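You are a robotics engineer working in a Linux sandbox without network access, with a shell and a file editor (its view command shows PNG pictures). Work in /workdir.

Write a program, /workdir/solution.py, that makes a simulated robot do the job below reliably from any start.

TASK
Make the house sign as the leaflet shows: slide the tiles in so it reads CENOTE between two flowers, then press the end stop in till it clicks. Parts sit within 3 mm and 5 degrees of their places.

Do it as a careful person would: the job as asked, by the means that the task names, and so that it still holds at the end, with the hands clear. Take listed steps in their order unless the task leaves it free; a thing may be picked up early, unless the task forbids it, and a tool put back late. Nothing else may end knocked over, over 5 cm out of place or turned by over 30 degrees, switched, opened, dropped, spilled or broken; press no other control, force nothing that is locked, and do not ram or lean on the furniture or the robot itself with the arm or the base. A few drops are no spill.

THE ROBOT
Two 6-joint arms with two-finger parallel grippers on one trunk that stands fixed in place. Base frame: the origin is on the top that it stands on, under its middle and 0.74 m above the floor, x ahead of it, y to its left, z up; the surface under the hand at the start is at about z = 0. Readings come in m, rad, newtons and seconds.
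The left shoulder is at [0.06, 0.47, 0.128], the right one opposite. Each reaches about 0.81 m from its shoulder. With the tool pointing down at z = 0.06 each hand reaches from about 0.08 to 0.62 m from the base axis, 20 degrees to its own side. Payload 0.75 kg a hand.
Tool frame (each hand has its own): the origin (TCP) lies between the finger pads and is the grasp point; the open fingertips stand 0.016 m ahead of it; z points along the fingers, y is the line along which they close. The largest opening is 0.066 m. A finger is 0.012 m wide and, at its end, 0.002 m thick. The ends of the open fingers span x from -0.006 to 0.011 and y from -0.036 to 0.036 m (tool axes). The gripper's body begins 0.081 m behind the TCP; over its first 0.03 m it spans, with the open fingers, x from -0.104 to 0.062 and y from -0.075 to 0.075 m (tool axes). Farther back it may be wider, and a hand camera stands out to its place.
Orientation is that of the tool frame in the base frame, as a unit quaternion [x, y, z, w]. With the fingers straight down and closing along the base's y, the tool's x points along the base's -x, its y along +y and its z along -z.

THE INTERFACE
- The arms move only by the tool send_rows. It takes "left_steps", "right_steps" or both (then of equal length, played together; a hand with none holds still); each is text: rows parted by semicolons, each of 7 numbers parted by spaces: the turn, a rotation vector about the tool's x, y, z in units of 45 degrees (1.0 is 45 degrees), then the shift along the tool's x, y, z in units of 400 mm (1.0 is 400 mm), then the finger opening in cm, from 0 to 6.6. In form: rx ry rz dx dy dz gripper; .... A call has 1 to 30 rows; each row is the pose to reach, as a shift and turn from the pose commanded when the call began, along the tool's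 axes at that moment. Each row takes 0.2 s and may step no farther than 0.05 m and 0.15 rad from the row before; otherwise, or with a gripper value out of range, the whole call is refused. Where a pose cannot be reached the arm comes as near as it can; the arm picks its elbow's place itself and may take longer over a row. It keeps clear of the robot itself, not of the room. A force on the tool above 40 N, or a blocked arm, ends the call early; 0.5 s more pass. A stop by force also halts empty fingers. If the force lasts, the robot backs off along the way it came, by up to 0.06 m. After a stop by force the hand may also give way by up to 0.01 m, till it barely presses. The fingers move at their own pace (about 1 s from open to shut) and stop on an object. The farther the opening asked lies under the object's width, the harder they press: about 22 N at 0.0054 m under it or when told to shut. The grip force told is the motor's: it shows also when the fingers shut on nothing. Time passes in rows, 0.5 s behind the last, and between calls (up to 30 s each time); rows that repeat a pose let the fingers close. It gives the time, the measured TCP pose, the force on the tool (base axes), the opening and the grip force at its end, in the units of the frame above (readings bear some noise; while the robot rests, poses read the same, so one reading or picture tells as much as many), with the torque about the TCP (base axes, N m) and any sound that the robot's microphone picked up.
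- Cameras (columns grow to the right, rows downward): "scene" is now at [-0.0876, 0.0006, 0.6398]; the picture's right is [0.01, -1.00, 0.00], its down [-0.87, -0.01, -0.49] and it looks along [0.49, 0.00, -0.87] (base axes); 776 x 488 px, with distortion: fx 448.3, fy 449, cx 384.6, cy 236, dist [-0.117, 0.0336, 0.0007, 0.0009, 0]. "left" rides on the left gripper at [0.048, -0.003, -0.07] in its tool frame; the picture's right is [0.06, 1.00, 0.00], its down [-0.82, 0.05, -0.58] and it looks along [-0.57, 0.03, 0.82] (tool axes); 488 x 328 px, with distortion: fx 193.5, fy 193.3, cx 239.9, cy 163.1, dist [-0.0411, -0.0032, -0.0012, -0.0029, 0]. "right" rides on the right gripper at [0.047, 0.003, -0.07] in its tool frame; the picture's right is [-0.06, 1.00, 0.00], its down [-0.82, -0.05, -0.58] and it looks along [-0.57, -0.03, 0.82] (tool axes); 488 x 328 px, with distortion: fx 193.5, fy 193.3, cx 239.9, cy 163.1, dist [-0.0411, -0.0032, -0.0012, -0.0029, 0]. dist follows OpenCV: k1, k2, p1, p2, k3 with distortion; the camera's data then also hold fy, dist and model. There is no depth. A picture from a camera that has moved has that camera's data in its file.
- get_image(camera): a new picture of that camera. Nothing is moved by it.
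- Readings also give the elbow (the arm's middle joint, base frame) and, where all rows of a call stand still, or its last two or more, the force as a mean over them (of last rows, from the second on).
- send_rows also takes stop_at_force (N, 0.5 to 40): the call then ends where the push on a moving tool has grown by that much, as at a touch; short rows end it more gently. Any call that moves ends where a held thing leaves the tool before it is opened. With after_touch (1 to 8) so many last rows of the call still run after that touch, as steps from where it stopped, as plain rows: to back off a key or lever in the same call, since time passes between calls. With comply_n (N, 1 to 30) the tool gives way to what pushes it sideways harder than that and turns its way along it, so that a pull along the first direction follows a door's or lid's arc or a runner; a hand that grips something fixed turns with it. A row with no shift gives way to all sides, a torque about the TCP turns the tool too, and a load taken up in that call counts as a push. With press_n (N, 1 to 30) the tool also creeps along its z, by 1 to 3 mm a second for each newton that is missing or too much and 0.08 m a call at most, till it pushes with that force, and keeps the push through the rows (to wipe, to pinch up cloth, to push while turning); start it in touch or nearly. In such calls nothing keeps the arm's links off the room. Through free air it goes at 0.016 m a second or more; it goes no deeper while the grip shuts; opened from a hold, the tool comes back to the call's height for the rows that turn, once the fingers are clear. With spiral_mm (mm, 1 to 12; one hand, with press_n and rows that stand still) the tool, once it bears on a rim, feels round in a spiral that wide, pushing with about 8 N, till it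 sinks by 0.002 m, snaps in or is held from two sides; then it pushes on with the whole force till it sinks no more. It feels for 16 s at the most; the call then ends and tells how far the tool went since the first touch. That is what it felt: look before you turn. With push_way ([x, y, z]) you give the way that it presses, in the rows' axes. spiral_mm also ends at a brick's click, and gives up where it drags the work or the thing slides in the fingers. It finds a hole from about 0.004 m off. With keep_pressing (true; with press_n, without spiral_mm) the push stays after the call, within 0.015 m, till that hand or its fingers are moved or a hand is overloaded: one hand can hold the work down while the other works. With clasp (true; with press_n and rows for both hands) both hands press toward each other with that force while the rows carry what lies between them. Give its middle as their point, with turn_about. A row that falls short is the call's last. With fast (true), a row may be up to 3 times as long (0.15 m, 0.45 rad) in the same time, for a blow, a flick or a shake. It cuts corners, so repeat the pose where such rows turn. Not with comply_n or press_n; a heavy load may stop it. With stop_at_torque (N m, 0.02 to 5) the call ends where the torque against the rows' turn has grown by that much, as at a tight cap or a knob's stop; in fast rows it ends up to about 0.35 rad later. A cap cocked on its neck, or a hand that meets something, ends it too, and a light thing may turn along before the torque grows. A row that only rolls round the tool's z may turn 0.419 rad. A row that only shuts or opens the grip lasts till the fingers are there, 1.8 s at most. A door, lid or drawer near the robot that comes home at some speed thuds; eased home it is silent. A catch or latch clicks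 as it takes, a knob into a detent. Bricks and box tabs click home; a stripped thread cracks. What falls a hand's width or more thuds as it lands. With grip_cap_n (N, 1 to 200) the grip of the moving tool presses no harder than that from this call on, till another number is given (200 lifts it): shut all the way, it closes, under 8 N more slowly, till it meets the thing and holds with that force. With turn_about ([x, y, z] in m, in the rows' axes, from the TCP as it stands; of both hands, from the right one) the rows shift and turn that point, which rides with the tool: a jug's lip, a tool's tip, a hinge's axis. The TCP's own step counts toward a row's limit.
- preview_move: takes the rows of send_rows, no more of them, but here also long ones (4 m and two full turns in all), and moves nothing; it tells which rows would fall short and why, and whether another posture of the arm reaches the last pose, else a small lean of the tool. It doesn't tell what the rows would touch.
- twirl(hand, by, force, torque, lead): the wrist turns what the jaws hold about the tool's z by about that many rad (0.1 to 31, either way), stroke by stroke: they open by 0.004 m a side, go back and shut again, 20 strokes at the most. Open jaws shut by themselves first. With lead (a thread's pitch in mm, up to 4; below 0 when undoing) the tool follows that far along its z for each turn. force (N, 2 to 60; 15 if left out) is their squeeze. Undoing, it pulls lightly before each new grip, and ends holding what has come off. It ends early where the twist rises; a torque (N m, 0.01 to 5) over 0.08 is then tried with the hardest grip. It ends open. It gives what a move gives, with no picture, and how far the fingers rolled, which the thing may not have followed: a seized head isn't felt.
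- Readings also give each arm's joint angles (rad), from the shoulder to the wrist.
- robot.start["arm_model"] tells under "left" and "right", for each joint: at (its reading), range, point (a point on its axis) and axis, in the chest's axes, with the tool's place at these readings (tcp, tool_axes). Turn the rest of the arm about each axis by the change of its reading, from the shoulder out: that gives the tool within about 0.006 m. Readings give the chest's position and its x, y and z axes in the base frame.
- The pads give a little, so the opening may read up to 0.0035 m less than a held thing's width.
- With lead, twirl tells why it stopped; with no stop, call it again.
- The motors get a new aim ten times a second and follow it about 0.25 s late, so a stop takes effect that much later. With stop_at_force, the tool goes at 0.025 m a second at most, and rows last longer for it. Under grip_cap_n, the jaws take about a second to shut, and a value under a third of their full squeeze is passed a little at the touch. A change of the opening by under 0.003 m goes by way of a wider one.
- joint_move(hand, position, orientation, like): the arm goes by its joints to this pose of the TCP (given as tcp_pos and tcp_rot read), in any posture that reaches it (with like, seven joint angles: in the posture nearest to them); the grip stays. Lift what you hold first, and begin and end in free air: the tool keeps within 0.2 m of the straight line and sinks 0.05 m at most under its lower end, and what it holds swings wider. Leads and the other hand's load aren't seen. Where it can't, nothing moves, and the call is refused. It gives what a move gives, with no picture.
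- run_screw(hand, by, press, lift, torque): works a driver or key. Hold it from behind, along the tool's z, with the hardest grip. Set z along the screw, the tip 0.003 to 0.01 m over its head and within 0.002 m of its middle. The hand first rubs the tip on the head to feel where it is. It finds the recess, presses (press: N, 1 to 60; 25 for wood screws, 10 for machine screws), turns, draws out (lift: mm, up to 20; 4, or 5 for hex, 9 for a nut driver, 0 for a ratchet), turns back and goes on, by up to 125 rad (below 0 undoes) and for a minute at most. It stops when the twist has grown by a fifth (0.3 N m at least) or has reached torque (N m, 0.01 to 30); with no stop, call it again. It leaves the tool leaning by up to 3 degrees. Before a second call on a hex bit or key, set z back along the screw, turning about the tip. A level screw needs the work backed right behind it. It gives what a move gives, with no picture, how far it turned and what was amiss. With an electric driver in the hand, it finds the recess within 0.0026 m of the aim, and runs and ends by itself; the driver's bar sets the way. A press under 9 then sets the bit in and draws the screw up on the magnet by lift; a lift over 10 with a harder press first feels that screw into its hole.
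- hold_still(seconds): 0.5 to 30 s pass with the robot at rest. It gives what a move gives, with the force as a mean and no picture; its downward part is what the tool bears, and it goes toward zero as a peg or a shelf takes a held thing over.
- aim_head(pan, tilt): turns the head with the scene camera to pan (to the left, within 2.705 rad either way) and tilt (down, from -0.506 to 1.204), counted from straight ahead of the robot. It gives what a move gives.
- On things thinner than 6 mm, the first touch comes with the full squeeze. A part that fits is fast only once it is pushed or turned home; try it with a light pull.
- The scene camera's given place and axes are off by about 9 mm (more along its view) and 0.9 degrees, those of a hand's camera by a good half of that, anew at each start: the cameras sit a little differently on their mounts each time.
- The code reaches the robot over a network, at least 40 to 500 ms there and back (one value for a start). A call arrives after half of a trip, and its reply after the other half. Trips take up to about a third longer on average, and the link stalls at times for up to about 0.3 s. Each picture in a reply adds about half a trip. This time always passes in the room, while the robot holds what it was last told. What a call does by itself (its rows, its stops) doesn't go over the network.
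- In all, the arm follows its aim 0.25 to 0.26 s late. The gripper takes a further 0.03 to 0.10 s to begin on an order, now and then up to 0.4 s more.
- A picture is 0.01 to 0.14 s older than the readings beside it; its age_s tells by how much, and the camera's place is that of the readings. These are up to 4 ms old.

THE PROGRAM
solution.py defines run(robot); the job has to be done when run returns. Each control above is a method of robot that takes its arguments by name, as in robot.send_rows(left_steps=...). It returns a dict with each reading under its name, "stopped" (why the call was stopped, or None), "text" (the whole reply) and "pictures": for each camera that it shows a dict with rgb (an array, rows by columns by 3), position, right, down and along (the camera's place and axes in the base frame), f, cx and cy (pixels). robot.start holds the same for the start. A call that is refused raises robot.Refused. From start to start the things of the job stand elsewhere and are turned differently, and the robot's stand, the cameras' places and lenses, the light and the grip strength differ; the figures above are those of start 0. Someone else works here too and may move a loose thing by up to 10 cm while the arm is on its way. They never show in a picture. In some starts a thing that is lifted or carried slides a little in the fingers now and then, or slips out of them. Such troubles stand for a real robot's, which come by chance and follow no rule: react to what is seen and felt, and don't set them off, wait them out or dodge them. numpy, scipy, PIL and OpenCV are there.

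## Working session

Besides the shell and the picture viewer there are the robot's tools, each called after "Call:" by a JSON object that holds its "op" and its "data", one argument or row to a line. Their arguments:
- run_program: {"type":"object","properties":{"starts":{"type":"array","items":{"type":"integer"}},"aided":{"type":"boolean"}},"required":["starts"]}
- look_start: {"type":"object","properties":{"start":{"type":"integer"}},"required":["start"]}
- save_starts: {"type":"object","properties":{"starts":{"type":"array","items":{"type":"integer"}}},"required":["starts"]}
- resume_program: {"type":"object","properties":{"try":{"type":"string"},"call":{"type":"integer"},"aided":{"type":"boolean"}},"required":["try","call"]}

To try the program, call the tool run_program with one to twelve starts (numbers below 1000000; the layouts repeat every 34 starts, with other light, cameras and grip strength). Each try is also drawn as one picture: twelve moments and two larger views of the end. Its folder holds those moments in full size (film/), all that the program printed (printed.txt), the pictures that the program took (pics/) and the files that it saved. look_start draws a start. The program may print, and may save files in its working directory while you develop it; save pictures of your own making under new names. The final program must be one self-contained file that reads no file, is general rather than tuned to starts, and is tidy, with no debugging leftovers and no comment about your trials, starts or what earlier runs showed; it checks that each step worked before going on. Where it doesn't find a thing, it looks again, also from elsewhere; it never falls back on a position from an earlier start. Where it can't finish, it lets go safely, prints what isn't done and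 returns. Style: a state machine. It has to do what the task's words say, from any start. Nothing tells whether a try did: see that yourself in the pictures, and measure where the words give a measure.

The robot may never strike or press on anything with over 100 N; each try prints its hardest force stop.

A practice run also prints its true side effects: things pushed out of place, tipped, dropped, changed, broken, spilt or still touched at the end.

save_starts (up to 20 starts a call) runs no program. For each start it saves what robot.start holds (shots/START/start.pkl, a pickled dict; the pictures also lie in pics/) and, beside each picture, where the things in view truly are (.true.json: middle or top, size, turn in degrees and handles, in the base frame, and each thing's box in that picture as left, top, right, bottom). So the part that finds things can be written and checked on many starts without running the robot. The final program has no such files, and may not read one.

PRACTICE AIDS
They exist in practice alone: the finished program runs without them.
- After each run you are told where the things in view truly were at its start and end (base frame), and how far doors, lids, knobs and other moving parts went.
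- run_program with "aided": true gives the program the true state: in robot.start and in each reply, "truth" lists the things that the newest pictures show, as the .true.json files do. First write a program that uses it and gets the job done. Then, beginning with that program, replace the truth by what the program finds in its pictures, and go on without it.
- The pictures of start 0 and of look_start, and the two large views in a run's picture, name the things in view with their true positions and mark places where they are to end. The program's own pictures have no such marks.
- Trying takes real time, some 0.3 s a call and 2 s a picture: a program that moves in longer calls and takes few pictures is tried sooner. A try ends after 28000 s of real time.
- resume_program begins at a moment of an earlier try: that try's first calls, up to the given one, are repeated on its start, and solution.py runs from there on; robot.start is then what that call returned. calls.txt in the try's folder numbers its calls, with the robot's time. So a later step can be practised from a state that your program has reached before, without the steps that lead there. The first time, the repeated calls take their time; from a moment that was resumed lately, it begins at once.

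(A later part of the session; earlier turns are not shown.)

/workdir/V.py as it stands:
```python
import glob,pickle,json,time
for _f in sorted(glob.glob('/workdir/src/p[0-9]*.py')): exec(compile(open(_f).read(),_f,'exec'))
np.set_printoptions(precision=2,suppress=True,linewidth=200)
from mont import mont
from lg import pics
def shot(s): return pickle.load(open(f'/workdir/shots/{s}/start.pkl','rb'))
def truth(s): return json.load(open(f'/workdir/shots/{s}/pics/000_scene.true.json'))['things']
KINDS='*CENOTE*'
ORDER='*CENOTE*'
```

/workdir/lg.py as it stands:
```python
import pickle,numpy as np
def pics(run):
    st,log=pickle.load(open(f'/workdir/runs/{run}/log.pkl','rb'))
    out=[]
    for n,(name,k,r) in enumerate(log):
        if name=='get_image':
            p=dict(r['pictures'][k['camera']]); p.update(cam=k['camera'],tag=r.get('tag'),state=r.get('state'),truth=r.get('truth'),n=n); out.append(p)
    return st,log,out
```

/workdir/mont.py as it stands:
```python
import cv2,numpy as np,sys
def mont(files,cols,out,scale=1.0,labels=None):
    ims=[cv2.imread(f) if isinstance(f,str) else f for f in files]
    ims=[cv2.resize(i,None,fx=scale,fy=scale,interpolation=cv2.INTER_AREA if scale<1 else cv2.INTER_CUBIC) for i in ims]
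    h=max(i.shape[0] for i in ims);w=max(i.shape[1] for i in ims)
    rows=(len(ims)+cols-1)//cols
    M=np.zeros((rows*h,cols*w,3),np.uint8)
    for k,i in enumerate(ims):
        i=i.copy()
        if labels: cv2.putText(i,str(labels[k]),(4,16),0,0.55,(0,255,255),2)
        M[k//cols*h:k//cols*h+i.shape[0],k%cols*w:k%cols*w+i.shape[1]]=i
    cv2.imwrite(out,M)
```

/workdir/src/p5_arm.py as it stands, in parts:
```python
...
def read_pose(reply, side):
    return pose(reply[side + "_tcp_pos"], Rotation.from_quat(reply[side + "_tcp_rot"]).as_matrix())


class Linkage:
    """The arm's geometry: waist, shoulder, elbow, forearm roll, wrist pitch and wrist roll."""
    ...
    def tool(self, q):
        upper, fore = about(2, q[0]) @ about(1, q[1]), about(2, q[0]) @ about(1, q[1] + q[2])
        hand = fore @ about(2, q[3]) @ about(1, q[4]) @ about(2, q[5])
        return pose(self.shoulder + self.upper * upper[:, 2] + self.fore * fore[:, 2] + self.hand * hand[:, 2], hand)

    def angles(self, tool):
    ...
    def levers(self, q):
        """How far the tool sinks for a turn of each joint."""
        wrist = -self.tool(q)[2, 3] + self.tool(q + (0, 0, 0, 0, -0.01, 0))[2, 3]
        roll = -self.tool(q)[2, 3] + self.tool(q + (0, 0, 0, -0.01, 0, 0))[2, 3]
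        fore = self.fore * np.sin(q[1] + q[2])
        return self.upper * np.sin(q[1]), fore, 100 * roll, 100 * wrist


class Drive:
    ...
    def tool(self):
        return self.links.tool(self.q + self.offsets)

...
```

Call:
{"op": "run_program", "data": {
  "starts": [0,1,3,5,6,7]
}}

```text
start 0: the program ran to its end; ended at 284 s after 128 calls; force stops 0; side effects: none; picture: runs/007_start0/film.png
truly, at the start (base frame, m): iron sign frame middle [0.22, 0.114, 0.01], turned -102.0 degrees; flower tile middle [0.41, -0.122, 0.016], turned -85.0 degrees; letter tile middle [0.405, 0.12, 0.016], turned -90.0 degrees; letter tile middle [0.404, -0.272, 0.016], turned 97.0 degrees; letter tile middle [0.405, 0.283, 0.016], turned -85.0 degrees; letter tile middle [0.405, -0.04, 0.016], turned -90.0 degrees; letter tile middle [0.41, 0.201, 0.016], turned 91.0 degrees; letter tile middle [0.406, 0.033, 0.016], turned -85.0 degrees; flower tile middle [0.428, -0.194, 0.015], turned -90.0 degrees; end stop middle [0.25, -0.33, 0.017], turned -90.0 degrees; leaflet middle [0.612, -0.042, 0.133], turned -96.0 degrees
truly, at the end (base frame, m): iron sign frame middle [0.22, 0.114, 0.01], turned -102.0 degrees; flower tile middle [0.41, -0.122, 0.016], turned -85.0 degrees; letter tile middle [0.405, 0.12, 0.016], turned -90.0 degrees; letter tile middle [0.404, -0.272, 0.016], turned 97.0 degrees; letter tile middle [0.405, 0.283, 0.016], turned -85.0 degrees; letter tile middle [0.405, -0.04, 0.016], turned -90.0 degrees; letter tile middle [0.41, 0.201, 0.016], turned 91.0 degrees; letter tile middle [0.406, 0.033, 0.016], turned -85.0 degrees; flower tile middle [0.428, -0.194, 0.015], turned -90.0 degrees; end stop middle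 [0.25, -0.33, 0.017], turned -90.0 degrees
.61 -3.13  1.6   1.34 -0.98] [ 1.  1. -1. -1.  1.  1.] None
r 4 5 t 1.8 err [0.77 0.56 0.78] dq [-1.63  0.97  1.2   0.97  1.73 -3.27] [ 1. -1.  1.  1. -1.  0.] None
r 4 6 t 2.0 err [ 0.67  0.26 -0.42] dq [-0.37 -3.82  4.78 -0.49 -2.9  -1.5 ] [-1.  1.  1.  1. -1. -1.] None
r 4 7 t 2.3 err [ 0.17  0.26 -0.42] dq [-1.22 -2.57  2.51  1.52 -2.41 -5.58] [ 1. -1.  1.  0. -1.  1.] None
r 4 8 t 2.4 err [-0.13  0.26 -0.42] dq [ 0.54 -0.88 -0.14 -2.57 -0.36 -0.02] [-1. -1. -1.  1.  1. -1.] None
r 5 0 t 4.0 err [ 0.32 -0.23 -0.2 ] dq [-0.78 -2.46  1.47  2.5  -0.67  1.54] [ 1. -1.  1. -1.  1. -1.] None
r 5 1 t 1.8 err [ 0.02 -0.23  0.7 ] dq [-0.42  2.65  0.19  1.83 -0.56 -2.22] [ 0. -1.  1.  1.  0.  1.] None
r 5 2 t 2.0 err [ 0.09  0.28 -0.31] dq [-1.1  -0.87 -0.34 -0.    1.21  0.31] [ 0. -1. -1.  1.  1. -1.] None
r 5 3 t 2.5 err [-0.51  0.18  1.09] dq [-2.6   4.06  0.38  2.32 -4.14 -4.85] [-1.  1.  1.  0. -1.  0.] None
r 5 4 t 1.8 err [0.29 0.18 0.79] dq [-1.97  2.11  1.08  1.97 -0.91 -5.97] [-1.  1.  0.  1. -1. -1.] None
r 5 5 t 1.8 err [0.05 0.32 0.32] dq [ 0.6   1.48 -0.15 -2.7   0.32  3.43] [-1.  0.  1.  1.  0. -1.] None
r 5 6 t 2.2 err [0.25 0.12 1.02] dq [-0.11  2.67  1.48 -0.38 -2.17  1.52] [ 0.  1.  1. -1. -1.  1.] None
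r 5 7 t 2.5 err [-0.25 -0.68  0.22] dq [ 1.08  3.38 -2.04  2.25  0.76 -1.2 ] [ 1. -1.  1.  0.  1.  1.] None
r 5 8 t 2.6 err [-0.65  0.02 -0.68] dq [-2.65 -0.08 -2.37  2.26  0.55 -4.54] [ 1. -1. -1.  1.  1. -1.] None
r 6 0 t 3.0 err [0.65 0.03 0.7 ] dq [-0.83  1.61  0.54 -0.43  2.34  3.1 ] [-1. -1.  1.  1. -1. -1.] None
r 6 1 t 1.6 err [0.75 0.13 0.7 ] dq [ 1.39  1.91 -0.18 -4.84  3.22  7.79] [-1.  1.  0.  0.  1.  1.] None
r 6 2 t 1.8 err [0.55 0.09 0.31] dq [ 0.84  0.91 -0.51 -3.47  3.02  4.63] [-1. -1.  1.  1. -1. -1.] None
r 6 3 t 2.5 err [ 0.35 -0.01  0.11] dq [ -4.93  -2.31   3.07   9.13  -1.64 -16.17] [ 1.  1.  1.  1. -1. -1.] None
r 6 4 t 1.6 err [ 0.15  0.49 -0.29] dq [-3.36 -0.74 -0.72  1.32  2.35 -6.53] [-1. -1.  1.  1. -1. -1.] None
r 6 5 t 1.8 err [-0.4   0.02 -0.09] dq [ 2.54  4.97 -5.51 -6.13  5.77  3.1 ] [-1.  1.  1.  1. -1. -1.] None
r 6 6 t 1.8 err [-0.6   0.12  0.11] dq [ 1.68  2.62 -1.45 -2.21 -1.93  8.67] [ 1.  1.  1.  1. -1. -1.] None
r 6 7 t 2.2 err [ 0.6  -0.88 -0.59] dq [ 1.16 -6.06  1.43  3.28  3.81 -5.13] [ 1. -1.  1. -1.  1.  1.] None
r 6 8 t 2.4 err [-0.4   0.02  0.41] dq [ 2.69  7.35 -3.52 -3.28  1.82  1.81] [ 1. -1. -1. -1.  1.  1.] None
[[ 0.28 -3.57 -0.53 -0.56  3.85  1.48]
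 [-1.58  2.76 -0.73 -1.34  4.27  0.51]]

start 1: the program ran to its end; ended at 255 s after 128 calls; force stops 0; side effects: none; picture: runs/007_start1/film.png
truly, at the start (base frame, m): iron sign frame middle [0.203, -0.025, 0.01], turned -74.0 degrees; flower tile middle [0.399, -0.12, 0.016], turned -90.0 degrees; letter tile middle [0.409, 0.126, 0.016], turned -93.0 degrees; letter tile middle [0.401, -0.266, 0.016], turned 89.0 degrees; letter tile middle [0.385, 0.338, 0.013], turned -94.0 degrees; letter tile middle [0.405, -0.04, 0.016], turned -90.0 degrees; letter tile middle [0.408, 0.206, 0.016], turned 94.0 degrees; letter tile middle [0.405, 0.035, 0.016], turned -96.0 degrees; flower tile middle [0.401, -0.194, 0.016], turned -89.0 degrees; end stop middle [0.25, -0.33, 0.017], turned -90.0 degrees; leaflet middle [0.635, -0.007, 0.133], turned -93.0 degrees
truly, at the end (base frame, m): iron sign frame middle [0.203, -0.025, 0.01], turned -74.0 degrees; flower tile middle [0.399, -0.12, 0.016], turned -90.0 degrees; letter tile middle [0.409, 0.126, 0.016], turned -93.0 degrees; letter tile middle [0.401, -0.266, 0.016], turned 89.0 degrees; letter tile middle [0.385, 0.338, 0.013], turned -94.0 degrees; letter tile middle [0.405, -0.04, 0.016], turned -90.0 degrees; letter tile middle [0.408, 0.206, 0.016], turned 94.0 degrees; letter tile middle [0.405, 0.035, 0.016], turned -96.0 degrees; flower tile middle [0.401, -0.194, 0.016], turned -89.0 degrees; end stop middle [0.25, -0.33, 0.017], turned -90.0 degrees
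.26  3.22] [ 1.  1. -1.  0. -1.  1.] None
r 4 5 t 1.5 err [ 1.23 -0.23  0.35] dq [ 0.94 -0.45  1.88 -1.02  2.96  1.4 ] [ 0. -1. -1. -1.  1.  1.] None
r 4 6 t 1.8 err [ 0.63 -0.03  0.45] dq [ 0.83  0.51  1.21 -1.67  0.75 -2.77] [ 1.  1.  1. -1. -1.  1.] None
r 4 7 t 1.9 err [-0.07 -0.83 -0.15] dq [ 4.19  1.42 -2.1  -1.5   3.22  2.37] [ 1. -1.  1. -1. -1.  1.] None
r 4 8 t 2.2 err [-0.87  0.57  0.15] dq [-0.64  3.67 -2.9  -2.07 -0.11 -2.47] [ 1. -1. -1. -1.  1.  1.] None
r 5 0 t 4.4 err [-1.51 -2.01 -2.5 ] dq [  2.42   1.34 -10.74   4.08   4.57  -1.21] [-1.  1. -1. -1.  1. -1.] None
r 5 1 t 1.8 err [-0.81  1.69 -2.3 ] dq [-4.58 -0.76 -6.34  4.06  2.24 -1.88] [ 1.  1. -1.  1.  1. -1.] None
r 5 2 t 1.9 err [1.36 1.33 1.06] dq [-2.26  1.95  0.02 -0.98  6.22 -7.53] [ 1.  0. -1.  1. -1.  1.] None
r 5 3 t 2.6 err [-0.84 -0.27 -1.64] dq [-1.17 -3.51  0.76  4.81 -4.01 -0.97] [-1.  1.  1. -1. -1. -1.] None
r 5 4 t 1.8 err [-0.34  0.73  1.56] dq [-1.05  4.38 -2.67 -0.73  0.15  0.07] [-1. -1.  0.  1. -1. -1.] None
r 5 5 t 1.8 err [ 0.06  0.41 -0.87] dq [-0.08 -1.4  -0.39 -1.89  1.07  1.22] [-1. -1.  0.  0.  1. -1.] None
r 5 6 t 1.7 err [-0.34  0.31 -2.47] dq [ 0.03 -6.44  3.29 -1.58 -3.9   1.32] [ 0.  1.  1. -1. -1.  1.] None
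r 5 7 t 2.2 err [-1.34  0.31 -2.17] dq [ 0.42 -1.07 -5.66 -2.56  1.63  2.13] [ 1. -1.  1. -1. -1.  1.] None
r 5 8 t 2.5 err [ 1.26 -0.39 -1.07] dq [ 0.21 -3.59  2.48  1.24  3.65  1.04] [ 0. -1. -1. -1.  1.  1.] None
r 6 0 t 3.0 err [-0.18  1.57  0.2 ] dq [-4.39  0.43  0.31 -2.1  -1.32 -5.49] [ 1. -1.  1.  1. -1.  1.] None
r 6 1 t 1.4 err [ 0.02 -0.03  0.2 ] dq [ 1.97  1.09 -0.35 -2.76  0.57  1.14] [-1.  0.  0. -1. -1. -1.] None
r 6 2 t 1.6 err [ 0.1  -0.58 -0.06] dq [ 3.66 -0.75  0.52 -2.11 -0.35  2.57] [ 1. -1.  1. -1. -1.  1.] None
r 6 3 t 2.0 err [-1.   -0.08  0.94] dq [ 0.68  6.39 -2.96 -0.69 -1.51 -3.43] [ 1.  1.  1. -1. -1.  1.] None
r 6 4 t 1.3 err [ 1.9  -0.18  1.74] dq [ 2.15  1.25  5.61 -2.1  -1.13  5.14] [ 0.  1. -1.  0. -1. -1.] None
r 6 5 t 1.6 err [ 0.51 -0.49  0.4 ] dq [ 0.46 -0.37  1.98  2.29 -1.02  2.93] [ 0.  1.  1. -1. -1.  1.] None
r 6 6 t 1.8 err [ 0.51 -0.09  0.7 ] dq [-0.62  1.52  1.2   1.63 -0.23 -3.53] [ 0.  1.  1.  1. -1.  1.] None
r 6 7 t 2.0 err [ 0.71 -0.39 -0.3 ] dq [ 2.67 -0.31 -0.94 -1.03  5.17  1.3 ] [ 1. -1.  1.  1. -1.  1.] None
r 6 8 t 2.2 err [ 0.31 -0.29  0.5 ] dq [ 2.67 -1.82  3.39 -1.69 -3.94  1.39] [ 1. -1. -1. -1.  1.  1.] None
[[ 0.09 -0.19 -2.12 -2.73  1.38  3.54]
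 [ 1.7   0.48 -0.59  0.66  2.43 -0.29]]

start 3: the program ran to its end; ended at 257 s after 128 calls; force stops 0; side effects: none; picture: runs/007_start3/film.png
truly, at the start (base frame, m): iron sign frame middle [0.195, 0.04, 0.01], turned 73.0 degrees; flower tile middle [0.405, -0.12, 0.016], turned -90.0 degrees; letter tile middle [0.411, 0.136, 0.016], turned -90.0 degrees; letter tile middle [0.402, -0.28, 0.016], turned 83.0 degrees; letter tile middle [0.405, 0.28, 0.016], turned -90.0 degrees; letter tile middle [0.399, -0.035, 0.016], turned -92.0 degrees; letter tile middle [0.405, 0.2, 0.016], turned 90.0 degrees; letter tile middle [0.403, 0.053, 0.016], turned -84.0 degrees; flower tile middle [0.403, -0.191, 0.016], turned -99.0 degrees; end stop middle [0.25, -0.33, 0.017], turned -90.0 degrees; leaflet middle [0.6, 0.028, 0.133], turned -85.0 degrees
truly, at the end (base frame, m): iron sign frame middle [0.195, 0.04, 0.01], turned 73.0 degrees; flower tile middle [0.405, -0.12, 0.016], turned -90.0 degrees; letter tile middle [0.411, 0.136, 0.016], turned -90.0 degrees; letter tile middle [0.402, -0.28, 0.016], turned 83.0 degrees; letter tile middle [0.405, 0.28, 0.016], turned -90.0 degrees; letter tile middle [0.399, -0.035, 0.016], turned -92.0 degrees; letter tile middle [0.405, 0.2, 0.016], turned 90.0 degrees; letter tile middle [0.403, 0.053, 0.016], turned -84.0 degrees; flower tile middle [0.403, -0.191, 0.016], turned -99.0 degrees; end stop middle [0.25, -0.33, 0.017], turned -90.0 degrees; leaflet middle [0.6, 0.028, 0.133], turned -85.0 degrees
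  0.61  2.4   1.64] [ 0.  1. -1. -1.  1. -1.] None
r 4 5 t 1.6 err [-0.37  0.33  0.27] dq [-1.46  1.05 -0.91  1.96 -0.75 -7.46] [ 0.  1.  1.  0. -1.  1.] None
r 4 6 t 1.9 err [-0.67 -0.07  0.07] dq [ 0.48 -0.26  0.69 -1.23 -4.25  3.47] [-1.  1.  1.  1. -1. -1.] None
r 4 7 t 2.0 err [ 0.03  0.13 -0.13] dq [ 0.52  0.16 -0.73 -1.98  1.25  1.45] [ 1. -1.  1. -1. -1.  1.] None
r 4 8 t 2.2 err [ 0.43 -0.07  0.57] dq [-0.02  0.24  1.55  0.7   0.09  0.16] [ 0. -1. -1. -1.  1.  1.] None
r 5 0 t 3.3 err [-0.21 -0.56  0.8 ] dq [-0.38  4.2  -2.2   4.55  2.58 -3.57] [-1. -1.  1.  1. -1. -1.] None
r 5 1 t 1.6 err [-0.21 -0.36  1.  ] dq [ 0.06  4.36 -1.71  2.17  1.54 -3.82] [ 0.  1. -1.  1.  1. -1.] None
r 5 2 t 2.0 err [0.21 0.42 2.19] dq [ 2.24  5.09  1.13 -8.47 -2.5   8.65] [-1.  1.  1.  1. -1. -1.] None
r 5 3 t 2.3 err [0.61 0.52 1.39] dq [-2.26  3.    1.26  2.13  0.1  -0.28] [ 1.  1.  1.  1. -1. -1.] None
r 5 4 t 1.6 err [ 0.31 -0.08  0.39] dq [-1.13  0.97  0.1   3.59  1.58 -6.23] [-1.  1.  1.  1.  0.  0.] None
r 5 5 t 1.8 err [-0.69  0.5  -0.51] dq [-0.42 -0.38 -1.1  -2.27 -1.65  2.65] [-1.  1. -1.  1.  1. -1.] None
r 5 6 t 1.7 err [1.71 0.5  1.29] dq [-1.61 -0.55  5.16  0.   -0.9  -2.55] [ 0.  1.  1.  1. -1. -1.] None
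r 5 7 t 2.3 err [ 0.51 -0.5   0.09] dq [ 1.85  0.26 -0.98 -2.3   4.21 -0.55] [ 1. -1.  1. -1. -1.  1.] None
r 5 8 t 2.4 err [ 0.11  0.5  -0.11] dq [-0.78  0.13 -1.07 -2.33  2.46 -3.62] [ 1. -1. -1. -1.  1.  1.] None
r 6 0 t 3.0 err [0.29 0.07 1.2 ] dq [-1.68 -3.01  9.61  4.47 -6.93 -2.61] [ 1.  1. -1. -1.  1. -1.] None
r 6 1 t 1.4 err [-0.31  0.57 -2.2 ] dq [-0.93 -3.27 -1.25 -0.32  0.06 -2.19] [-1. -1.  1.  1. -1. -1.] None
r 6 2 t 1.6 err [-0.99 -0.11 -2.82] dq [  0.86   1.07 -11.43  -2.14   5.12  -0.52] [-1.  1. -1.  0.  1. -1.] None
r 6 3 t 1.9 err [-0.89  0.29 -1.62] dq [-1.04 -4.96  3.91  1.26 -7.1   0.32] [ 1.  1.  1. -1. -1.  0.] None
r 6 4 t 1.6 err [-0.89  0.29 -0.72] dq [-0.49 -0.35 -1.74 -0.29 -2.37  0.96] [-1. -1.  1.  1. -1.  0.] None
r 6 5 t 1.3 err [-0.28  0.51 -1.99] dq [-0.55 -2.3  -2.32 -1.07  2.   -1.72] [ 0. -1.  1.  0. -1.  1.] None
r 6 6 t 1.6 err [-0.58 -0.09 -4.09] dq [-0.72 -4.96 -4.35  2.34  3.78  0.5 ] [ 0.  1.  1. -1. -1. -1.] None
r 6 7 t 2.0 err [ 0.22 -0.09 -0.39] dq [ 0.21 -1.23  0.92 -0.    0.31 -1.03] [ 1. -1.  1.  1. -1.  1.] None
r 6 8 t 2.1 err [-0.58 -0.09  2.21] dq [ 0.33  5.13 -1.73 -0.7  -1.52 -0.87] [ 0. -1. -1.  0.  1. -1.] None
[[ 1.1  -0.04  0.48  0.91  1.75 -0.17]
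 [-0.45 -5.25 -1.81 -0.77 -1.09 -0.96]]

start 5: the program ran to its end; ended at 269 s after 128 calls; force stops 0; side effects: none; picture: runs/007_start5/film.png
truly, at the start (base frame, m): iron sign frame middle [0.18, -0.007, 0.01], turned -102.0 degrees; flower tile middle [0.355, -0.117, 0.016], turned -90.0 degrees; letter tile middle [0.356, 0.134, 0.016], turned -89.0 degrees; letter tile middle [0.35, -0.312, 0.016], turned 92.0 degrees; letter tile middle [0.355, 0.28, 0.016], turned -90.0 degrees; letter tile middle [0.355, -0.04, 0.016], turned -90.0 degrees; letter tile middle [0.355, 0.2, 0.016], turned 90.0 degrees; letter tile middle [0.355, 0.04, 0.016], turned -90.0 degrees; flower tile middle [0.36, -0.239, 0.016], turned -90.0 degrees; end stop middle [0.265, -0.326, 0.013], turned 30.0 degrees; leaflet middle [0.532, 0.081, 0.133], turned -85.0 degrees
truly, at the end (base frame, m): iron sign frame middle [0.18, -0.007, 0.01], turned -102.0 degrees; flower tile middle [0.355, -0.117, 0.016], turned -90.0 degrees; letter tile middle [0.356, 0.134, 0.016], turned -89.0 degrees; letter tile middle [0.35, -0.312, 0.016], turned 92.0 degrees; letter tile middle [0.355, 0.28, 0.016], turned -90.0 degrees; letter tile middle [0.355, -0.04, 0.016], turned -90.0 degrees; letter tile middle [0.355, 0.2, 0.016], turned 90.0 degrees; letter tile middle [0.355, 0.04, 0.016], turned -90.0 degrees; flower tile middle [0.36, -0.239, 0.016], turned -90.0 degrees; end stop middle [0.265, -0.326, 0.013], turned 30.0 degrees
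.41  2.04  4.2  -2.85] [ 0.  0. -1.  1.  1. -1.] None
r 4 5 t 1.5 err [-0.27 -0.06 -0.53] dq [-0.23 -1.02 -0.33  0.76 -0.52 -0.22] [ 1.  1. -1.  1.  0.  0.] None
r 4 6 t 1.7 err [-1.07  0.34 -0.23] dq [-0.64  3.9  -7.09 -0.77  5.06  0.  ] [ 0.  1.  1.  0. -1.  0.] None
r 4 7 t 2.1 err [0.13 0.44 2.27] dq [-1.4   5.42  0.24  0.82 -1.24 -3.28] [ 1. -1.  1.  0. -1.  1.] None
r 4 8 t 2.3 err [-0.37  0.44  0.27] dq [-2.13  1.61 -1.37  2.02  0.35 -4.31] [-1. -1. -1.  1.  1. -1.] None
r 5 0 t 2.7 err [-1.33  1.48 -1.3 ] dq [-2.86 -0.6  -3.36 -0.31 -2.35  1.81] [-1.  1. -1.  1.  1.  1.] None
r 5 1 t 1.9 err [ 0.17 -0.02  0.8 ] dq [ 0.05 -0.24  3.09  0.   -2.86  2.18] [-1.  0. -1.  0. -1.  1.] None
r 5 2 t 1.9 err [ 1.22 -1.15  0.42] dq [ 1.77 -2.57  5.74  1.36 -0.69  3.71] [-1. -1.  1.  0. -1. -1.] None
r 5 3 t 2.5 err [-0.08  0.45 -2.28] dq [-1.35 -4.67  0.21  1.17  0.62  2.4 ] [ 1.  1.  1.  1. -1.  1.] None
r 5 4 t 1.9 err [ 0.42  0.45 -0.68] dq [ 0.1  -1.2  -0.28 -2.57  2.83  2.88] [-1. -1.  0.  1.  0.  1.] None
r 5 5 t 1.7 err [-0.53  0.22  0.76] dq [-1.21  3.02 -2.59  1.98  0.13  0.42] [ 0. -1.  1. -1.  1.  1.] None
r 5 6 t 2.1 err [-0.53  0.72 -1.64] dq [-1.35 -4.32  1.82 -0.24 -3.82  0.84] [-1.  1.  1.  1. -1.  0.] None
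r 5 7 t 2.3 err [ 0.67 -0.88  0.76] dq [ 1.52  1.68 -0.12  1.03  2.8   1.39] [ 1. -1.  1.  0. -1.  1.] None
r 5 8 t 2.5 err [0.07 0.32 0.66] dq [ 0.56  2.55 -1.85 -2.97  2.69  1.4 ] [ 1. -1. -1.  1.  1.  1.] None
r 6 0 t 2.7 err [-0.43 -1.1  -0.5 ] dq [ 1.69 -1.26  0.31  1.39 -2.81  1.83] [ 1.  1.  1. -1. -1. -1.] None
r 6 1 t 1.5 err [ 1.47  0.2  -0.2 ] dq [-0.43 -2.23  2.9   0.55  3.77 -0.11] [ 1. -1.  0.  1. -1.  1.] None
r 6 2 t 1.7 err [ 0.05 -0.34  1.43] dq [ 0.21  2.83  0.27  1.25 -0.55  0.38] [ 1.  1. -1.  0.  1.  1.] None
r 6 3 t 2.3 err [ 0.75  0.26 -0.57] dq [-0.42 -3.17  3.31 -0.   -0.14  0.03] [ 0.  1.  1.  1. -1.  0.] None
r 6 4 t 1.5 err [ 0.05  0.06 -0.57] dq [ 0.68 -1.26  0.1  -2.    0.5  -0.05] [ 0. -1.  1.  0.  0.  0.] None
r 6 5 t 1.5 err [0.55 0.15 0.93] dq [ 0.57 -1.23  5.37 -1.99 -4.8   1.66] [ 0.  1. -1. -1.  1.  0.] None
r 6 6 t 1.9 err [-1.05 -0.55  0.63] dq [ 0.7   3.07 -2.96  0.71 -1.99  0.9 ] [ 0.  1.  1. -1. -1.  1.] None
r 6 7 t 2.1 err [-0.45  0.05 -0.07] dq [-1.09  1.59 -2.84  2.1   1.82 -3.32] [ 1. -1.  1.  0. -1.  1.] None
r 6 8 t 2.4 err [ 0.25 -0.15 -0.27] dq [-0.45 -0.64  0.07  2.    1.13 -2.38] [-1. -1. -1.  1.  1. -1.] None
[[-0.39  1.72  0.14  0.22  1.01 -0.72]
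 [-1.51 -5.19 -0.13 -0.15 -2.22  0.68]]

start 6: the program ran to its end; ended at 305 s after 128 calls; force stops 0; side effects: none; picture: runs/007_start6/film.png
truly, at the start (base frame, m): iron sign frame middle [0.22, -0.093, 0.01], turned -104.0 degrees; flower tile middle [0.408, -0.169, 0.016], turned -94.0 degrees; letter tile middle [0.405, 0.07, 0.016], turned -90.0 degrees; letter tile middle [0.405, -0.33, 0.016], turned 90.0 degrees; letter tile middle [0.273, 0.237, 0.004], turned -84.0 degrees; letter tile middle [0.41, -0.088, 0.016], turned -92.0 degrees; letter tile middle [0.407, 0.136, 0.016], turned 91.0 degrees; letter tile middle [0.405, -0.01, 0.016], turned -90.0 degrees; flower tile middle [0.405, -0.25, 0.016], turned -90.0 degrees; end stop middle [0.25, -0.38, 0.017], turned -90.0 degrees; leaflet middle [0.586, -0.02, 0.133], turned -92.0 degrees
truly, at the end (base frame, m): iron sign frame middle [0.22, -0.093, 0.01], turned -104.0 degrees; flower tile middle [0.408, -0.169, 0.016], turned -94.0 degrees; letter tile middle [0.405, 0.07, 0.016], turned -90.0 degrees; letter tile middle [0.405, -0.33, 0.016], turned 90.0 degrees; letter tile middle [0.273, 0.237, 0.004], turned -84.0 degrees; letter tile middle [0.41, -0.088, 0.016], turned -92.0 degrees; letter tile middle [0.407, 0.136, 0.016], turned 91.0 degrees; letter tile middle [0.405, -0.01, 0.016], turned -90.0 degrees; flower tile middle [0.405, -0.25, 0.016], turned -90.0 degrees; end stop middle [0.25, -0.38, 0.017], turned -90.0 degrees
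 -3.33 -2.62 -0.39] [-1. -1.  0.  1.  1. -1.] None
r 4 5 t 1.9 err [ 0.7  -0.    0.98] dq [ 1.24  1.8   0.47 -2.7   2.92  4.44] [-1. -1.  1. -1. -1. -1.] None
r 4 6 t 2.2 err [ 0.3  -0.1  -0.42] dq [ 0.41 -1.88  1.46 -0.52 -0.3   3.08] [ 1.  1.  1. -1. -1.  1.] None
r 4 7 t 2.4 err [ 0.3  -0.3  -0.32] dq [ 1.75 -1.17  0.76 -2.55  1.09  2.97] [ 1. -1.  1. -1. -1.  1.] None
r 4 8 t 2.6 err [-0.    0.4   1.28] dq [-0.33  3.48 -0.45 -1.47  0.83 -3.39] [ 1. -1. -1.  1.  1. -1.] None
r 5 0 t 2.9 err [-0.56 -0.23 -0.5 ] dq [ 0.2   3.28 -7.2   0.62  5.82  1.99] [-1.  1. -1.  1.  1. -1.] None
r 5 1 t 2.0 err [-0.36  0.07 -1.2 ] dq [ 0.59 -3.72  2.19 -1.86 -4.19  0.28] [ 0.  1. -1.  0.  1.  1.] None
r 5 2 t 2.3 err [ 0.85  0.99 -0.56] dq [-1.51 -6.62  9.29 -1.18 -6.5   0.55] [-1.  1. -1. -1.  1. -1.] None
r 5 3 t 2.6 err [-0.35 -0.81 -0.76] dq [-0.45 -2.11  1.01  5.33 -2.57  0.08] [-1.  1.  1. -1. -1.  0.] None
r 5 4 t 1.9 err [-0.85 -0.31 -1.16] dq [ 0.08  0.14 -4.25  1.38  1.62  1.61] [ 0. -1.  1.  1. -1.  0.] None
r 5 5 t 2.0 err [0.16 0.65 1.96] dq [-0.    3.5   0.69 -3.35 -1.11  2.75] [ 1. -1. -1.  1.  1.  1.] None
r 5 6 t 2.3 err [-0.14  0.45  0.36] dq [-0.66 -0.5   2.09 -0.61 -3.51  1.4 ] [ 0.  1.  1. -1. -1.  1.] None
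r 5 7 t 2.6 err [ 0.76 -0.25 -0.84] dq [ 0.04 -0.99 -1.35  1.42  6.11  1.44] [ 1. -1.  1.  0. -1.  1.] None
r 5 8 t 2.8 err [0.36 0.05 0.06] dq [ 0.45  0.56 -0.72 -1.25  2.71 -1.8 ] [ 0. -1. -1.  1.  1.  1.] None
r 6 0 t 4.1 err [-0.91 -0.74 -0.5 ] dq [ 2.96  0.54 -2.48 -1.39 -0.57  2.95] [-1. -1.  1. -1. -1. -1.] None
r 6 1 t 1.8 err [-0.51 -0.24  0.3 ] dq [-0.72  1.13 -0.33  2.72 -2.1  -2.32] [ 1.  0. -1. -1.  0.  1.] None
r 6 2 t 1.9 err [-0.43 -0.34  1.07] dq [-0.45  5.71 -3.31  2.74  2.66 -0.13] [-1.  1. -1.  1.  1. -1.] None
r 6 3 t 2.7 err [-0.03  0.06  1.47] dq [-0.91  4.01  0.28  1.46 -1.76 -0.27] [ 0.  1.  1.  1. -1.  0.] None
r 6 4 t 1.7 err [ 0.37 -0.24  1.37] dq [ 1.37  3.38  0.73 -1.46 -0.32 -0.37] [-1.  1.  0.  1. -1.  0.] None
r 6 5 t 1.7 err [-1.01 -0.02 -0.17] dq [ 0.14  2.64 -4.2   0.    1.56 -2.33] [ 1.  1. -1. -1.  1.  1.] None
r 6 6 t 2.0 err [-0.51 -0.02 -0.07] dq [-0.27  0.24 -0.6   0.73 -1.53 -1.2 ] [ 0.  1.  1.  0. -1. -1.] None
r 6 7 t 2.4 err [-0.11  0.58 -0.57] dq [-1.84 -0.82 -1.23 -0.    2.05 -4.31] [ 1. -1.  1.  0. -1.  1.] None
r 6 8 t 2.5 err [ 0.29  0.48 -0.27] dq [-1.49 -1.32  0.55  0.    0.78 -2.04] [-1. -1. -1.  0.  1. -1.] None
[[ 0.84 -2.19 -1.85  1.84  1.55  2.9 ]
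 [-0.42  1.13 -0.2  -0.26  0.25 -3.84]]

start 7: the program ran to its end; ended at 285 s after 128 calls; force stops 0; side effects: none; picture: runs/007_start7/film.png
truly, at the start (base frame, m): iron sign frame middle [0.21, -0.043, 0.01], turned -76.0 degrees; flower tile middle [0.456, -0.158, 0.016], turned -89.0 degrees; letter tile middle [0.458, 0.072, 0.016], turned -90.0 degrees; letter tile middle [0.455, -0.33, 0.016], turned 90.0 degrees; letter tile middle [0.455, 0.215, 0.016], turned -88.0 degrees; letter tile middle [0.458, -0.082, 0.016], turned -86.0 degrees; letter tile middle [0.455, 0.15, 0.016], turned 90.0 degrees; letter tile middle [0.45, -0.003, 0.016], turned -91.0 degrees; flower tile middle [0.455, -0.25, 0.016], turned -90.0 degrees; end stop middle [0.37, -0.387, 0.013], turned 20.0 degrees; leaflet middle [0.684, -0.015, 0.133], turned -89.0 degrees
truly, at the end (base frame, m): iron sign frame middle [0.21, -0.043, 0.01], turned -76.0 degrees; flower tile middle [0.456, -0.158, 0.016], turned -89.0 degrees; letter tile middle [0.458, 0.072, 0.016], turned -90.0 degrees; letter tile middle [0.455, -0.33, 0.016], turned 90.0 degrees; letter tile middle [0.455, 0.215, 0.016], turned -88.0 degrees; letter tile middle [0.458, -0.082, 0.016], turned -86.0 degrees; letter tile middle [0.455, 0.15, 0.016], turned 90.0 degrees; letter tile middle [0.45, -0.003, 0.016], turned -91.0 degrees; flower tile middle [0.455, -0.25, 0.016], turned -90.0 degrees; end stop middle [0.37, -0.387, 0.013], turned 20.0 degrees
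 -0.81 -1.1 ] [-1. -1.  0.  1. -1. -1.] None
r 4 5 t 1.6 err [-0.63 -0.16  0.54] dq [  0.04   9.53 -15.81   0.9   12.21  -3.13] [ 0. -1.  1.  1. -1. -1.] None
r 4 6 t 2.0 err [-1.23 -0.26 -3.16] dq [-0.39 -4.33 -2.57  2.8  -1.6   2.07] [ 0.  1.  1.  1. -1. -1.] None
r 4 7 t 2.2 err [ 0.67  0.54 -1.36] dq [-0.06 -6.6   7.15 -2.75 -4.13  3.32] [ 1. -1.  1.  1. -1.  1.] None
r 4 8 t 2.4 err [0.27 0.04 2.24] dq [-0.38  3.09  2.1   0.73 -1.26 -1.57] [ 0. -1. -1. -1.  1.  1.] None
r 5 0 t 3.6 err [ 0.02  0.32 -0.  ] dq [-1.99 -2.68  2.41  1.22 -3.73 -1.88] [ 1. -1.  1. -1.  1. -1.] None
r 5 1 t 1.8 err [ 0.22  0.42 -0.3 ] dq [-2.18 -1.11  0.28  1.04  0.76 -2.13] [-1. -1.  1.  1. -1. -1.] None
r 5 2 t 1.9 err [-1.16  0.12 -0.06] dq [-1.57  0.81 -2.31  1.35 -2.49 -1.54] [ 1.  0. -1.  1.  1.  1.] None
r 5 3 t 2.4 err [1.04 0.12 1.04] dq [-0.74  1.36  3.17  0.73 -0.74 -4.59] [-1.  1.  1.  0. -1.  1.] None
r 5 4 t 1.8 err [ 0.44  0.32 -0.76] dq [-2.1  -5.19  3.08  1.53 -1.84 -0.32] [ 0.  1.  1.  0.  0. -1.] None
r 5 5 t 1.8 err [ 0.5  -0.25  0.12] dq [ 0.88 -1.2   2.12  0.09 -0.93  1.24] [-1. -1.  1.  0. -1. -1.] None
r 5 6 t 2.2 err [-0.4   0.35  0.22] dq [-2.25  1.54 -1.34  1.38 -0.21 -0.43] [ 1.  1.  1.  0. -1.  1.] None
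r 5 7 t 2.5 err [ 0.6  -0.75 -0.68] dq [ 2.87 -4.21  2.23  0.4  -0.01  1.01] [ 1. -1.  1.  1. -1.  1.] None
r 5 8 t 2.6 err [-0.3   0.05 -0.58] dq [-0.25 -3.94  1.08 -0.11 -3.02  2.16] [ 1. -1. -1.  1.  1. -1.] None
r 6 0 t 4.0 err [-0.58 -0.18  1.2 ] dq [ 2.77  6.87 -3.22 -2.77  0.71  1.28] [-1. -1.  1.  1. -1.  1.] None
r 6 1 t 1.6 err [-0.18 -0.48  0.9 ] dq [ 2.47  4.68 -1.58 -0.95  0.72  0.43] [ 1.  1. -1. -1.  0.  1.] None
r 6 2 t 1.7 err [ 0.6  -0.6   0.27] dq [ 1.75  3.77 -1.96 -0.01  5.87  0.23] [-1. -1.  1. -1.  1. -1.] None
r 6 3 t 2.5 err [-0.5   0.2   0.47] dq [-1.19  6.21 -4.48  0.44  4.23 -3.15] [ 1.  1.  1.  1. -1. -1.] None
r 6 4 t 1.6 err [-0.8   0.5  -0.33] dq [-1.49 -0.26 -1.52 -0.01 -1.12  0.13] [-1.  1. -1.  0.  1. -1.] None
r 6 5 t 1.8 err [-0.57  0.67 -0.31] dq [-1.4   0.77 -2.5  -1.44  1.22  1.17] [-1.  1. -1. -1.  1. -1.] None
r 6 6 t 1.8 err [-0.57  0.47 -0.51] dq [-0.31 -1.03 -1.6  -1.81 -0.1   2.44] [-1.  1.  1.  1. -1. -1.] None
r 6 7 t 2.2 err [-0.17  0.77 -0.01] dq [-2.65  1.64 -1.69 -1.09  2.19 -2.07] [ 1. -1.  1.  1. -1.  1.] None
r 6 8 t 2.4 err [-0.77 -0.43 -0.11] dq [ 3.63  2.23 -3.21 -2.07 -0.02  6.  ] [-1. -1. -1. -1.  1.  1.] None
[[ 2.97  0.02 -4.54  0.68  1.29  1.99]
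 [-1.73  2.68 -2.85 -3.76 -1.53  2.3 ]]
```

```bash
cd /workdir; export OMP_NUM_THREADS=1; cat > a5.py <<'E'
from V import *
from scipy.optimize import least_squares
J6=[0,1,3,4,5,6]
for s in (0,3,7):
    st,log=pickle.load(open(f'runs/007_start{s}/log.pkl','rb')); ex=pickle.load(open(f'runs/007_start{s}/extra.pkl','rb'))
    h='right'; L=Linkage(st,h); print(L.shoulder*1e3,L.upper*1e3,L.fore*1e3,L.hand*1e3)
    R=[r for n,k,r in log if n=='send_rows' and h+'_steps' in k]
    D=[];E=[]
    for r in R:
        q=L.angles(read_pose(r,h)); e=np.array(r[h+'_elbow'])-L.shoulder
        qj=np.array(r[h+'_joint angles'])[J6]+[0,.1974,-.1974,0,0,0]
        D.append(np.r_[q-qj,np.arctan2(np.hypot(*e[:2])*np.sign(e[0]),e[2])-qj[1],np.arctan2(np.hypot(*e[:2])*np.sign(e[0]),e[2])-q[1],np.linalg.norm(e)-L.upper]*1e3)
    D=np.array(D); print(D.mean(0),'\n',D.std(0))
print(R[3]['text'])
print([r[h+'_joint angles'][1] for r in R[:20]])
p=st['pictures']['right']; print({k:v for k,v in p.items() if k!='rgb'})
E
python a5.py
```

```text
[  59.8 -470.   128.1] 305.854033813517 300.0856711007708 199.71867714362622
[-0.17 -1.1   1.32  0.06 -0.73  0.84 -1.3  -0.2  -0.28] 
 [1.01 0.86 1.04 1.34 1.13 1.72 4.46 4.51 1.38]
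[  60. -470.  128.] 305.90014710686233 300.0212992439036 199.72375922758914
[ 0.11 -1.85  2.39 -0.15 -1.23  1.1  -2.06 -0.21 -0.06] 
 [0.83 1.16 1.46 1.51 1.42 1.64 5.06 4.89 1.49]
[  60.1 -469.8  128.1] 305.8354132535995 300.0181494509957 199.80925904471994
[-0.72 -2.03  2.31  0.08 -0.84  0.14 -1.7   0.33  0.13] 
 [0.85 0.98 1.4  1.1  1.35 1.28 4.85 4.9  1.44]
time_s: 153.5
left_tcp_pos: [0.4377, 0.4964, 0.1084]
left_tcp_rot: [0.21, 0.962, 0.038, -0.17]
left_force: [2.4, 0.1, -0.4]
left_moment: [0.05, 0.03, 0.0]
left_finger_gap: 0.0662
left_gripper_force: 0.1
left_joint angles: [0.005, 0.337, 0.0, 1.559, -0.143, 1.567, -0.403]
left_elbow: [0.2152, 0.4692, 0.3908]
right_tcp_pos: [0.5197, -0.4862, 0.076]
right_tcp_rot: [-0.438, 0.899, 0.0, 0.0]
right_force: [-8.3, 1.2, -3.5]
right_moment: [0.04, -0.4, 0.0]
right_finger_gap: 0.0662
right_gripper_force: 0.1
right_joint angles: [-0.035, 0.424, 0.0, 1.491, 0.0, 1.227, -0.944]
right_elbow: [0.2384, -0.4763, 0.3789]
right joints allow a turn about the tool's z of: [4.014, -2.094]
chest position: [0.0001, 0.0002, 0.1281]
chest axes: [[1.0, 0.0, 0.0], [0.0, 1.0, 0.0], [0.0, 0.0, 1.0]]
head pan, tilt: [-0.15, 1.004]
[0.396, 0.394, 0.384, 0.424, 0.426, 0.426, 0.44, 0.347, 0.288, 0.602, 0.6, 0.585, 0.611, 0.611, 0.609, 0.623, 0.513, 0.471, -0.066, -0.068]
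{'position': array([ 0.23, -0.09,  0.35]), 'right': array([ 0.06,  1.  , -0.01]), 'down': array([ 0.82, -0.04,  0.57]), 'along': array([ 0.57, -0.04, -0.82]), 'f': 193.5, 'cx': 239.9, 'cy': 163.1, 'fy': 193.3, 'dist': array([-0.04, -0.  , -0.  , -0.  ,  0.  ]), 'model': 'radial', 'age_s': 0.04}
```

```bash
cd /workdir; export OMP_NUM_THREADS=1; cat > a5.py <<'E'
from V import *
rows=[];C=[]
for s in (0,1,3,5,6,7):
    st,log=pickle.load(open(f'runs/007_start{s}/log.pkl','rb')); ex=pickle.load(open(f'runs/007_start{s}/extra.pkl','rb'))
    for h in ex:
        L=Linkage(st,h)
        for n,(path,way,lead,q,settle) in enumerate(ex[h]):
            lv=L.levers(q)
            C.append(np.r_[n%9,settle,(L.tool(q)[:3,3]-L.tool(path[-1])[:3,3])*1e3])
            for j in range(6): rows.append((s*2+(h=='left'),j,way[j],abs(path[-1][j]-path[0][j])*1e3,settle,(path[-1][j]+lead[j]-q[j])*1e3,(path[-1][j]-q[j])*1e3,*lv,(q[j]-path[0][j])*1e3))
A=np.array(rows);C=np.array(C)
for k in range(9): print(k,[ (C[(C[:,0]==k)&(C[:,1]==st),2:].mean(0),C[(C[:,0]==k)&(C[:,1]==st),2:].std(0)) for st in (1,2)])
for j in range(6):
  for w in (-1,1):
    for lo,hi in ((0,4),(4,15),(15,9999)):
        m=(A[:,1]==j)&(A[:,2]==w)&(A[:,3]>lo)&(A[:,3]<=hi)
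        if m.sum()<10: continue
        B=A[m]; X={1:np.c_[B[:,7]+B[:,8],B[:,10]],2:np.c_[B[:,10]],3:np.c_[B[:,9]],4:np.c_[B[:,10]]}.get(j,np.zeros((m.sum(),0))); X=np.c_[np.ones(m.sum()),X]
        c=np.linalg.lstsq(X,B[:,5],rcond=None)[0]; res=B[:,5]-X@c
        per=np.array([res[B[:,0]==a].mean() for a in np.unique(B[:,0])])
        print(j,w,lo,hi,m.sum(),'coef',c,'res %.1f perarm %.1f'%(res.std(),per.std()),'miss %.1f +- %.1f'%(B[:,6].mean(),B[:,6].std()),'settle1-2 %.1f'%(res[B[:,4]==1].mean()-res[B[:,4]==2].mean()))
E
python a5.py
```

```text
0 [(array([ 0.08, -0.09, -0.26]), array([0.68, 0.64, 1.19])), (array([-0.07, -0.05, -0.5 ]), array([0.68, 0.66, 1.22]))]
1 [(array([0.21, 0.04, 0.16]), array([0.51, 0.46, 0.88])), (array([ 0.01,  0.04, -0.19]), array([0.55, 0.56, 1.03]))]
2 [(array([ 0.09, -0.07, -0.04]), array([0.57, 0.5 , 0.88])), (array([-0.02,  0.19,  0.01]), array([0.69, 0.52, 1.07]))]
3 [(array([-0.13,  0.05, -0.04]), array([0.71, 0.48, 1.26])), (array([-0.28,  0.18, -0.27]), array([0.67, 0.39, 1.52]))]
4 [(array([0.12, 0.01, 0.04]), array([0.63, 0.4 , 0.74])), (array([-0.06,  0.03, -0.1 ]), array([0.41, 0.42, 0.73]))]
5 [(array([ 0.04,  0.01, -0.08]), array([0.73, 0.56, 0.94])), (array([ 0.  ,  0.11, -0.01]), array([0.71, 0.46, 0.88]))]
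6 [(array([-0.03,  0.01, -0.11]), array([0.64, 0.43, 1.09])), (array([-0.19,  0.09, -0.16]), array([0.64, 0.46, 0.91]))]
7 [(array([ 0.35, -0.01, -0.23]), array([0.51, 0.55, 0.6 ])), (array([ 0.14,  0.07, -0.2 ]), array([0.58, 0.6 , 0.61]))]
8 [(array([-0.13, -0.07,  0.2 ]), array([0.57, 0.41, 0.8 ])), (array([0.14, 0.1 , 0.08]), array([0.7 , 0.44, 0.71]))]
0 -1 0 4 159 coef [-2.42] res 1.7 perarm 0.6 miss 0.1 +- 1.8 settle1-2 0.0
0 -1 4 15 55 coef [-2.73] res 1.9 perarm 0.8 miss -0.3 +- 2.0 settle1-2 -0.2
0 -1 15 9999 56 coef [-2.28] res 1.4 perarm 0.9 miss 0.3 +- 1.3 settle1-2 0.0
0 1 0 4 144 coef [2.58] res 1.9 perarm 0.7 miss -0.3 +- 1.9 settle1-2 0.5
0 1 4 15 44 coef [3.46] res 1.9 perarm 1.0 miss 0.2 +- 2.0 settle1-2 0.6
0 1 15 9999 120 coef [2.72] res 2.1 perarm 0.8 miss 0.0 +- 2.2 settle1-2 0.3
1 -1 0 4 81 coef [ -5.55 -80.82 -37.68] res 2.3 perarm 1.6 miss -0.1 +- 1.9 settle1-2 -0.4
1 -1 4 15 67 coef [ -2.21 -88.49 -27.64] res 2.9 perarm 1.9 miss -0.2 +- 3.1 settle1-2 0.6
1 -1 15 9999 213 coef [ -2.99 -86.34 -25.52] res 2.7 perarm 1.7 miss 0.1 +- 2.5 settle1-2 -0.1
1 1 0 4 73 coef [  6.18 -22.57   0.66] res 2.0 perarm 1.2 miss -0.3 +- 2.4 settle1-2 0.3
1 1 4 15 117 coef [  8.93 -27.59  -3.9 ] res 2.3 perarm 0.7 miss -0.1 +- 3.2 settle1-2 0.6
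1 1 15 9999 167 coef [  7.33 -22.1   -2.41] res 2.7 perarm 1.1 miss -0.0 +- 3.6 settle1-2 0.1
2 -1 0 4 70 coef [-12.1   -8.98] res 2.7 perarm 1.6 miss 0.9 +- 2.4 settle1-2 -0.3
2 -1 4 15 50 coef [-13.88   7.38] res 3.1 perarm 1.6 miss -0.8 +- 3.0 settle1-2 0.3
2 -1 15 9999 150 coef [-13.73 -18.8 ] res 3.9 perarm 1.7 miss -0.2 +- 3.8 settle1-2 -0.5
2 1 0 4 74 coef [  0.61 -10.8 ] res 2.5 perarm 1.2 miss -0.7 +- 2.2 settle1-2 0.7
2 1 4 15 115 coef [ 0.75 -6.49] res 2.8 perarm 1.1 miss 0.1 +- 2.7 settle1-2 -0.4
2 1 15 9999 250 coef [0.9  3.85] res 2.7 perarm 1.1 miss 0.1 +- 2.7 settle1-2 0.1
3 -1 0 4 213 coef [ -2.26 -55.34] res 2.4 perarm 1.1 miss 0.1 +- 2.3 settle1-2 -0.5
3 -1 4 15 28 coef [ -3.44 -58.06] res 3.6 perarm 2.0 miss -0.3 +- 3.7 settle1-2 -1.9
3 -1 15 9999 58 coef [ -3.   -29.27] res 3.6 perarm 2.0 miss 0.0 +- 3.5 settle1-2 2.4
3 1 0 4 192 coef [  1.51 -33.57] res 2.2 perarm 1.1 miss -0.1 +- 2.1 settle1-2 -0.5
3 1 4 15 54 coef [ 2.54 -6.23] res 2.8 perarm 0.9 miss 0.5 +- 3.4 settle1-2 -0.1
3 1 15 9999 57 coef [  1.71 -28.07] res 3.3 perarm 1.9 miss -0.5 +- 3.2 settle1-2 1.1
4 -1 0 4 93 coef [ -2.28 -26.91] res 2.8 perarm 1.1 miss 0.5 +- 2.4 settle1-2 -0.2
4 -1 4 15 70 coef [-1.67 -4.28] res 3.1 perarm 1.9 miss 1.2 +- 3.1 settle1-2 0.9
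4 -1 15 9999 265 coef [ -3.   -27.98] res 2.6 perarm 1.0 miss -0.2 +- 2.6 settle1-2 -0.1
4 1 0 4 61 coef [  3.13 -19.42] res 2.3 perarm 1.3 miss -0.2 +- 2.4 settle1-2 0.9
4 1 4 15 64 coef [  3.37 -10.85] res 2.6 perarm 1.1 miss 0.2 +- 2.8 settle1-2 1.2
4 1 15 9999 154 coef [ 3.41 -5.55] res 2.8 perarm 0.8 miss 0.0 +- 3.0 settle1-2 -0.2
5 -1 0 4 130 coef [-2.64] res 3.5 perarm 2.0 miss 0.4 +- 3.3 settle1-2 0.1
5 -1 4 15 93 coef [-3.2] res 3.6 perarm 1.0 miss -0.4 +- 3.9 settle1-2 0.3
5 -1 15 9999 88 coef [-2.6] res 4.0 perarm 1.3 miss 0.3 +- 4.3 settle1-2 -1.4
5 1 0 4 140 coef [3.69] res 3.3 perarm 1.8 miss -0.3 +- 3.1 settle1-2 -0.1
5 1 4 15 78 coef [3.89] res 4.2 perarm 2.1 miss 0.4 +- 4.5 settle1-2 1.7
5 1 15 9999 159 coef [3.71] res 4.0 perarm 1.4 miss 0.2 +- 4.0 settle1-2 -0.5
```

```bash
cd /workdir; export OMP_NUM_THREADS=1; cat > a3.py <<'E'
from V import *
st,log,P=pics('004_start0'); st,log,Q=pics('006_start5')
def z(p,x0,x1,y0,y1,s=4,flip=True):
    im=p['rgb'][::-1,::-1] if flip else p['rgb']
    im=im[y0:y1,x0:x1,::-1]; im=(255*np.clip(im/170.,0,1)**.6).astype(np.uint8); return cv2.resize(im,None,fx=s,fy=s,interpolation=cv2.INTER_CUBIC)
mont([z(P[10],130,350,150,310),z(P[11],90,400,170,328,2.8),z(P[13],110,330,240,328),z(Q[14],130,350,0,110,flip=False),z(Q[16],90,310,0,180,flip=False),z(Q[18],120,340,0,150,flip=False)],2,'v/a.png')
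E
python a3.py
```

```text
(no output)
```

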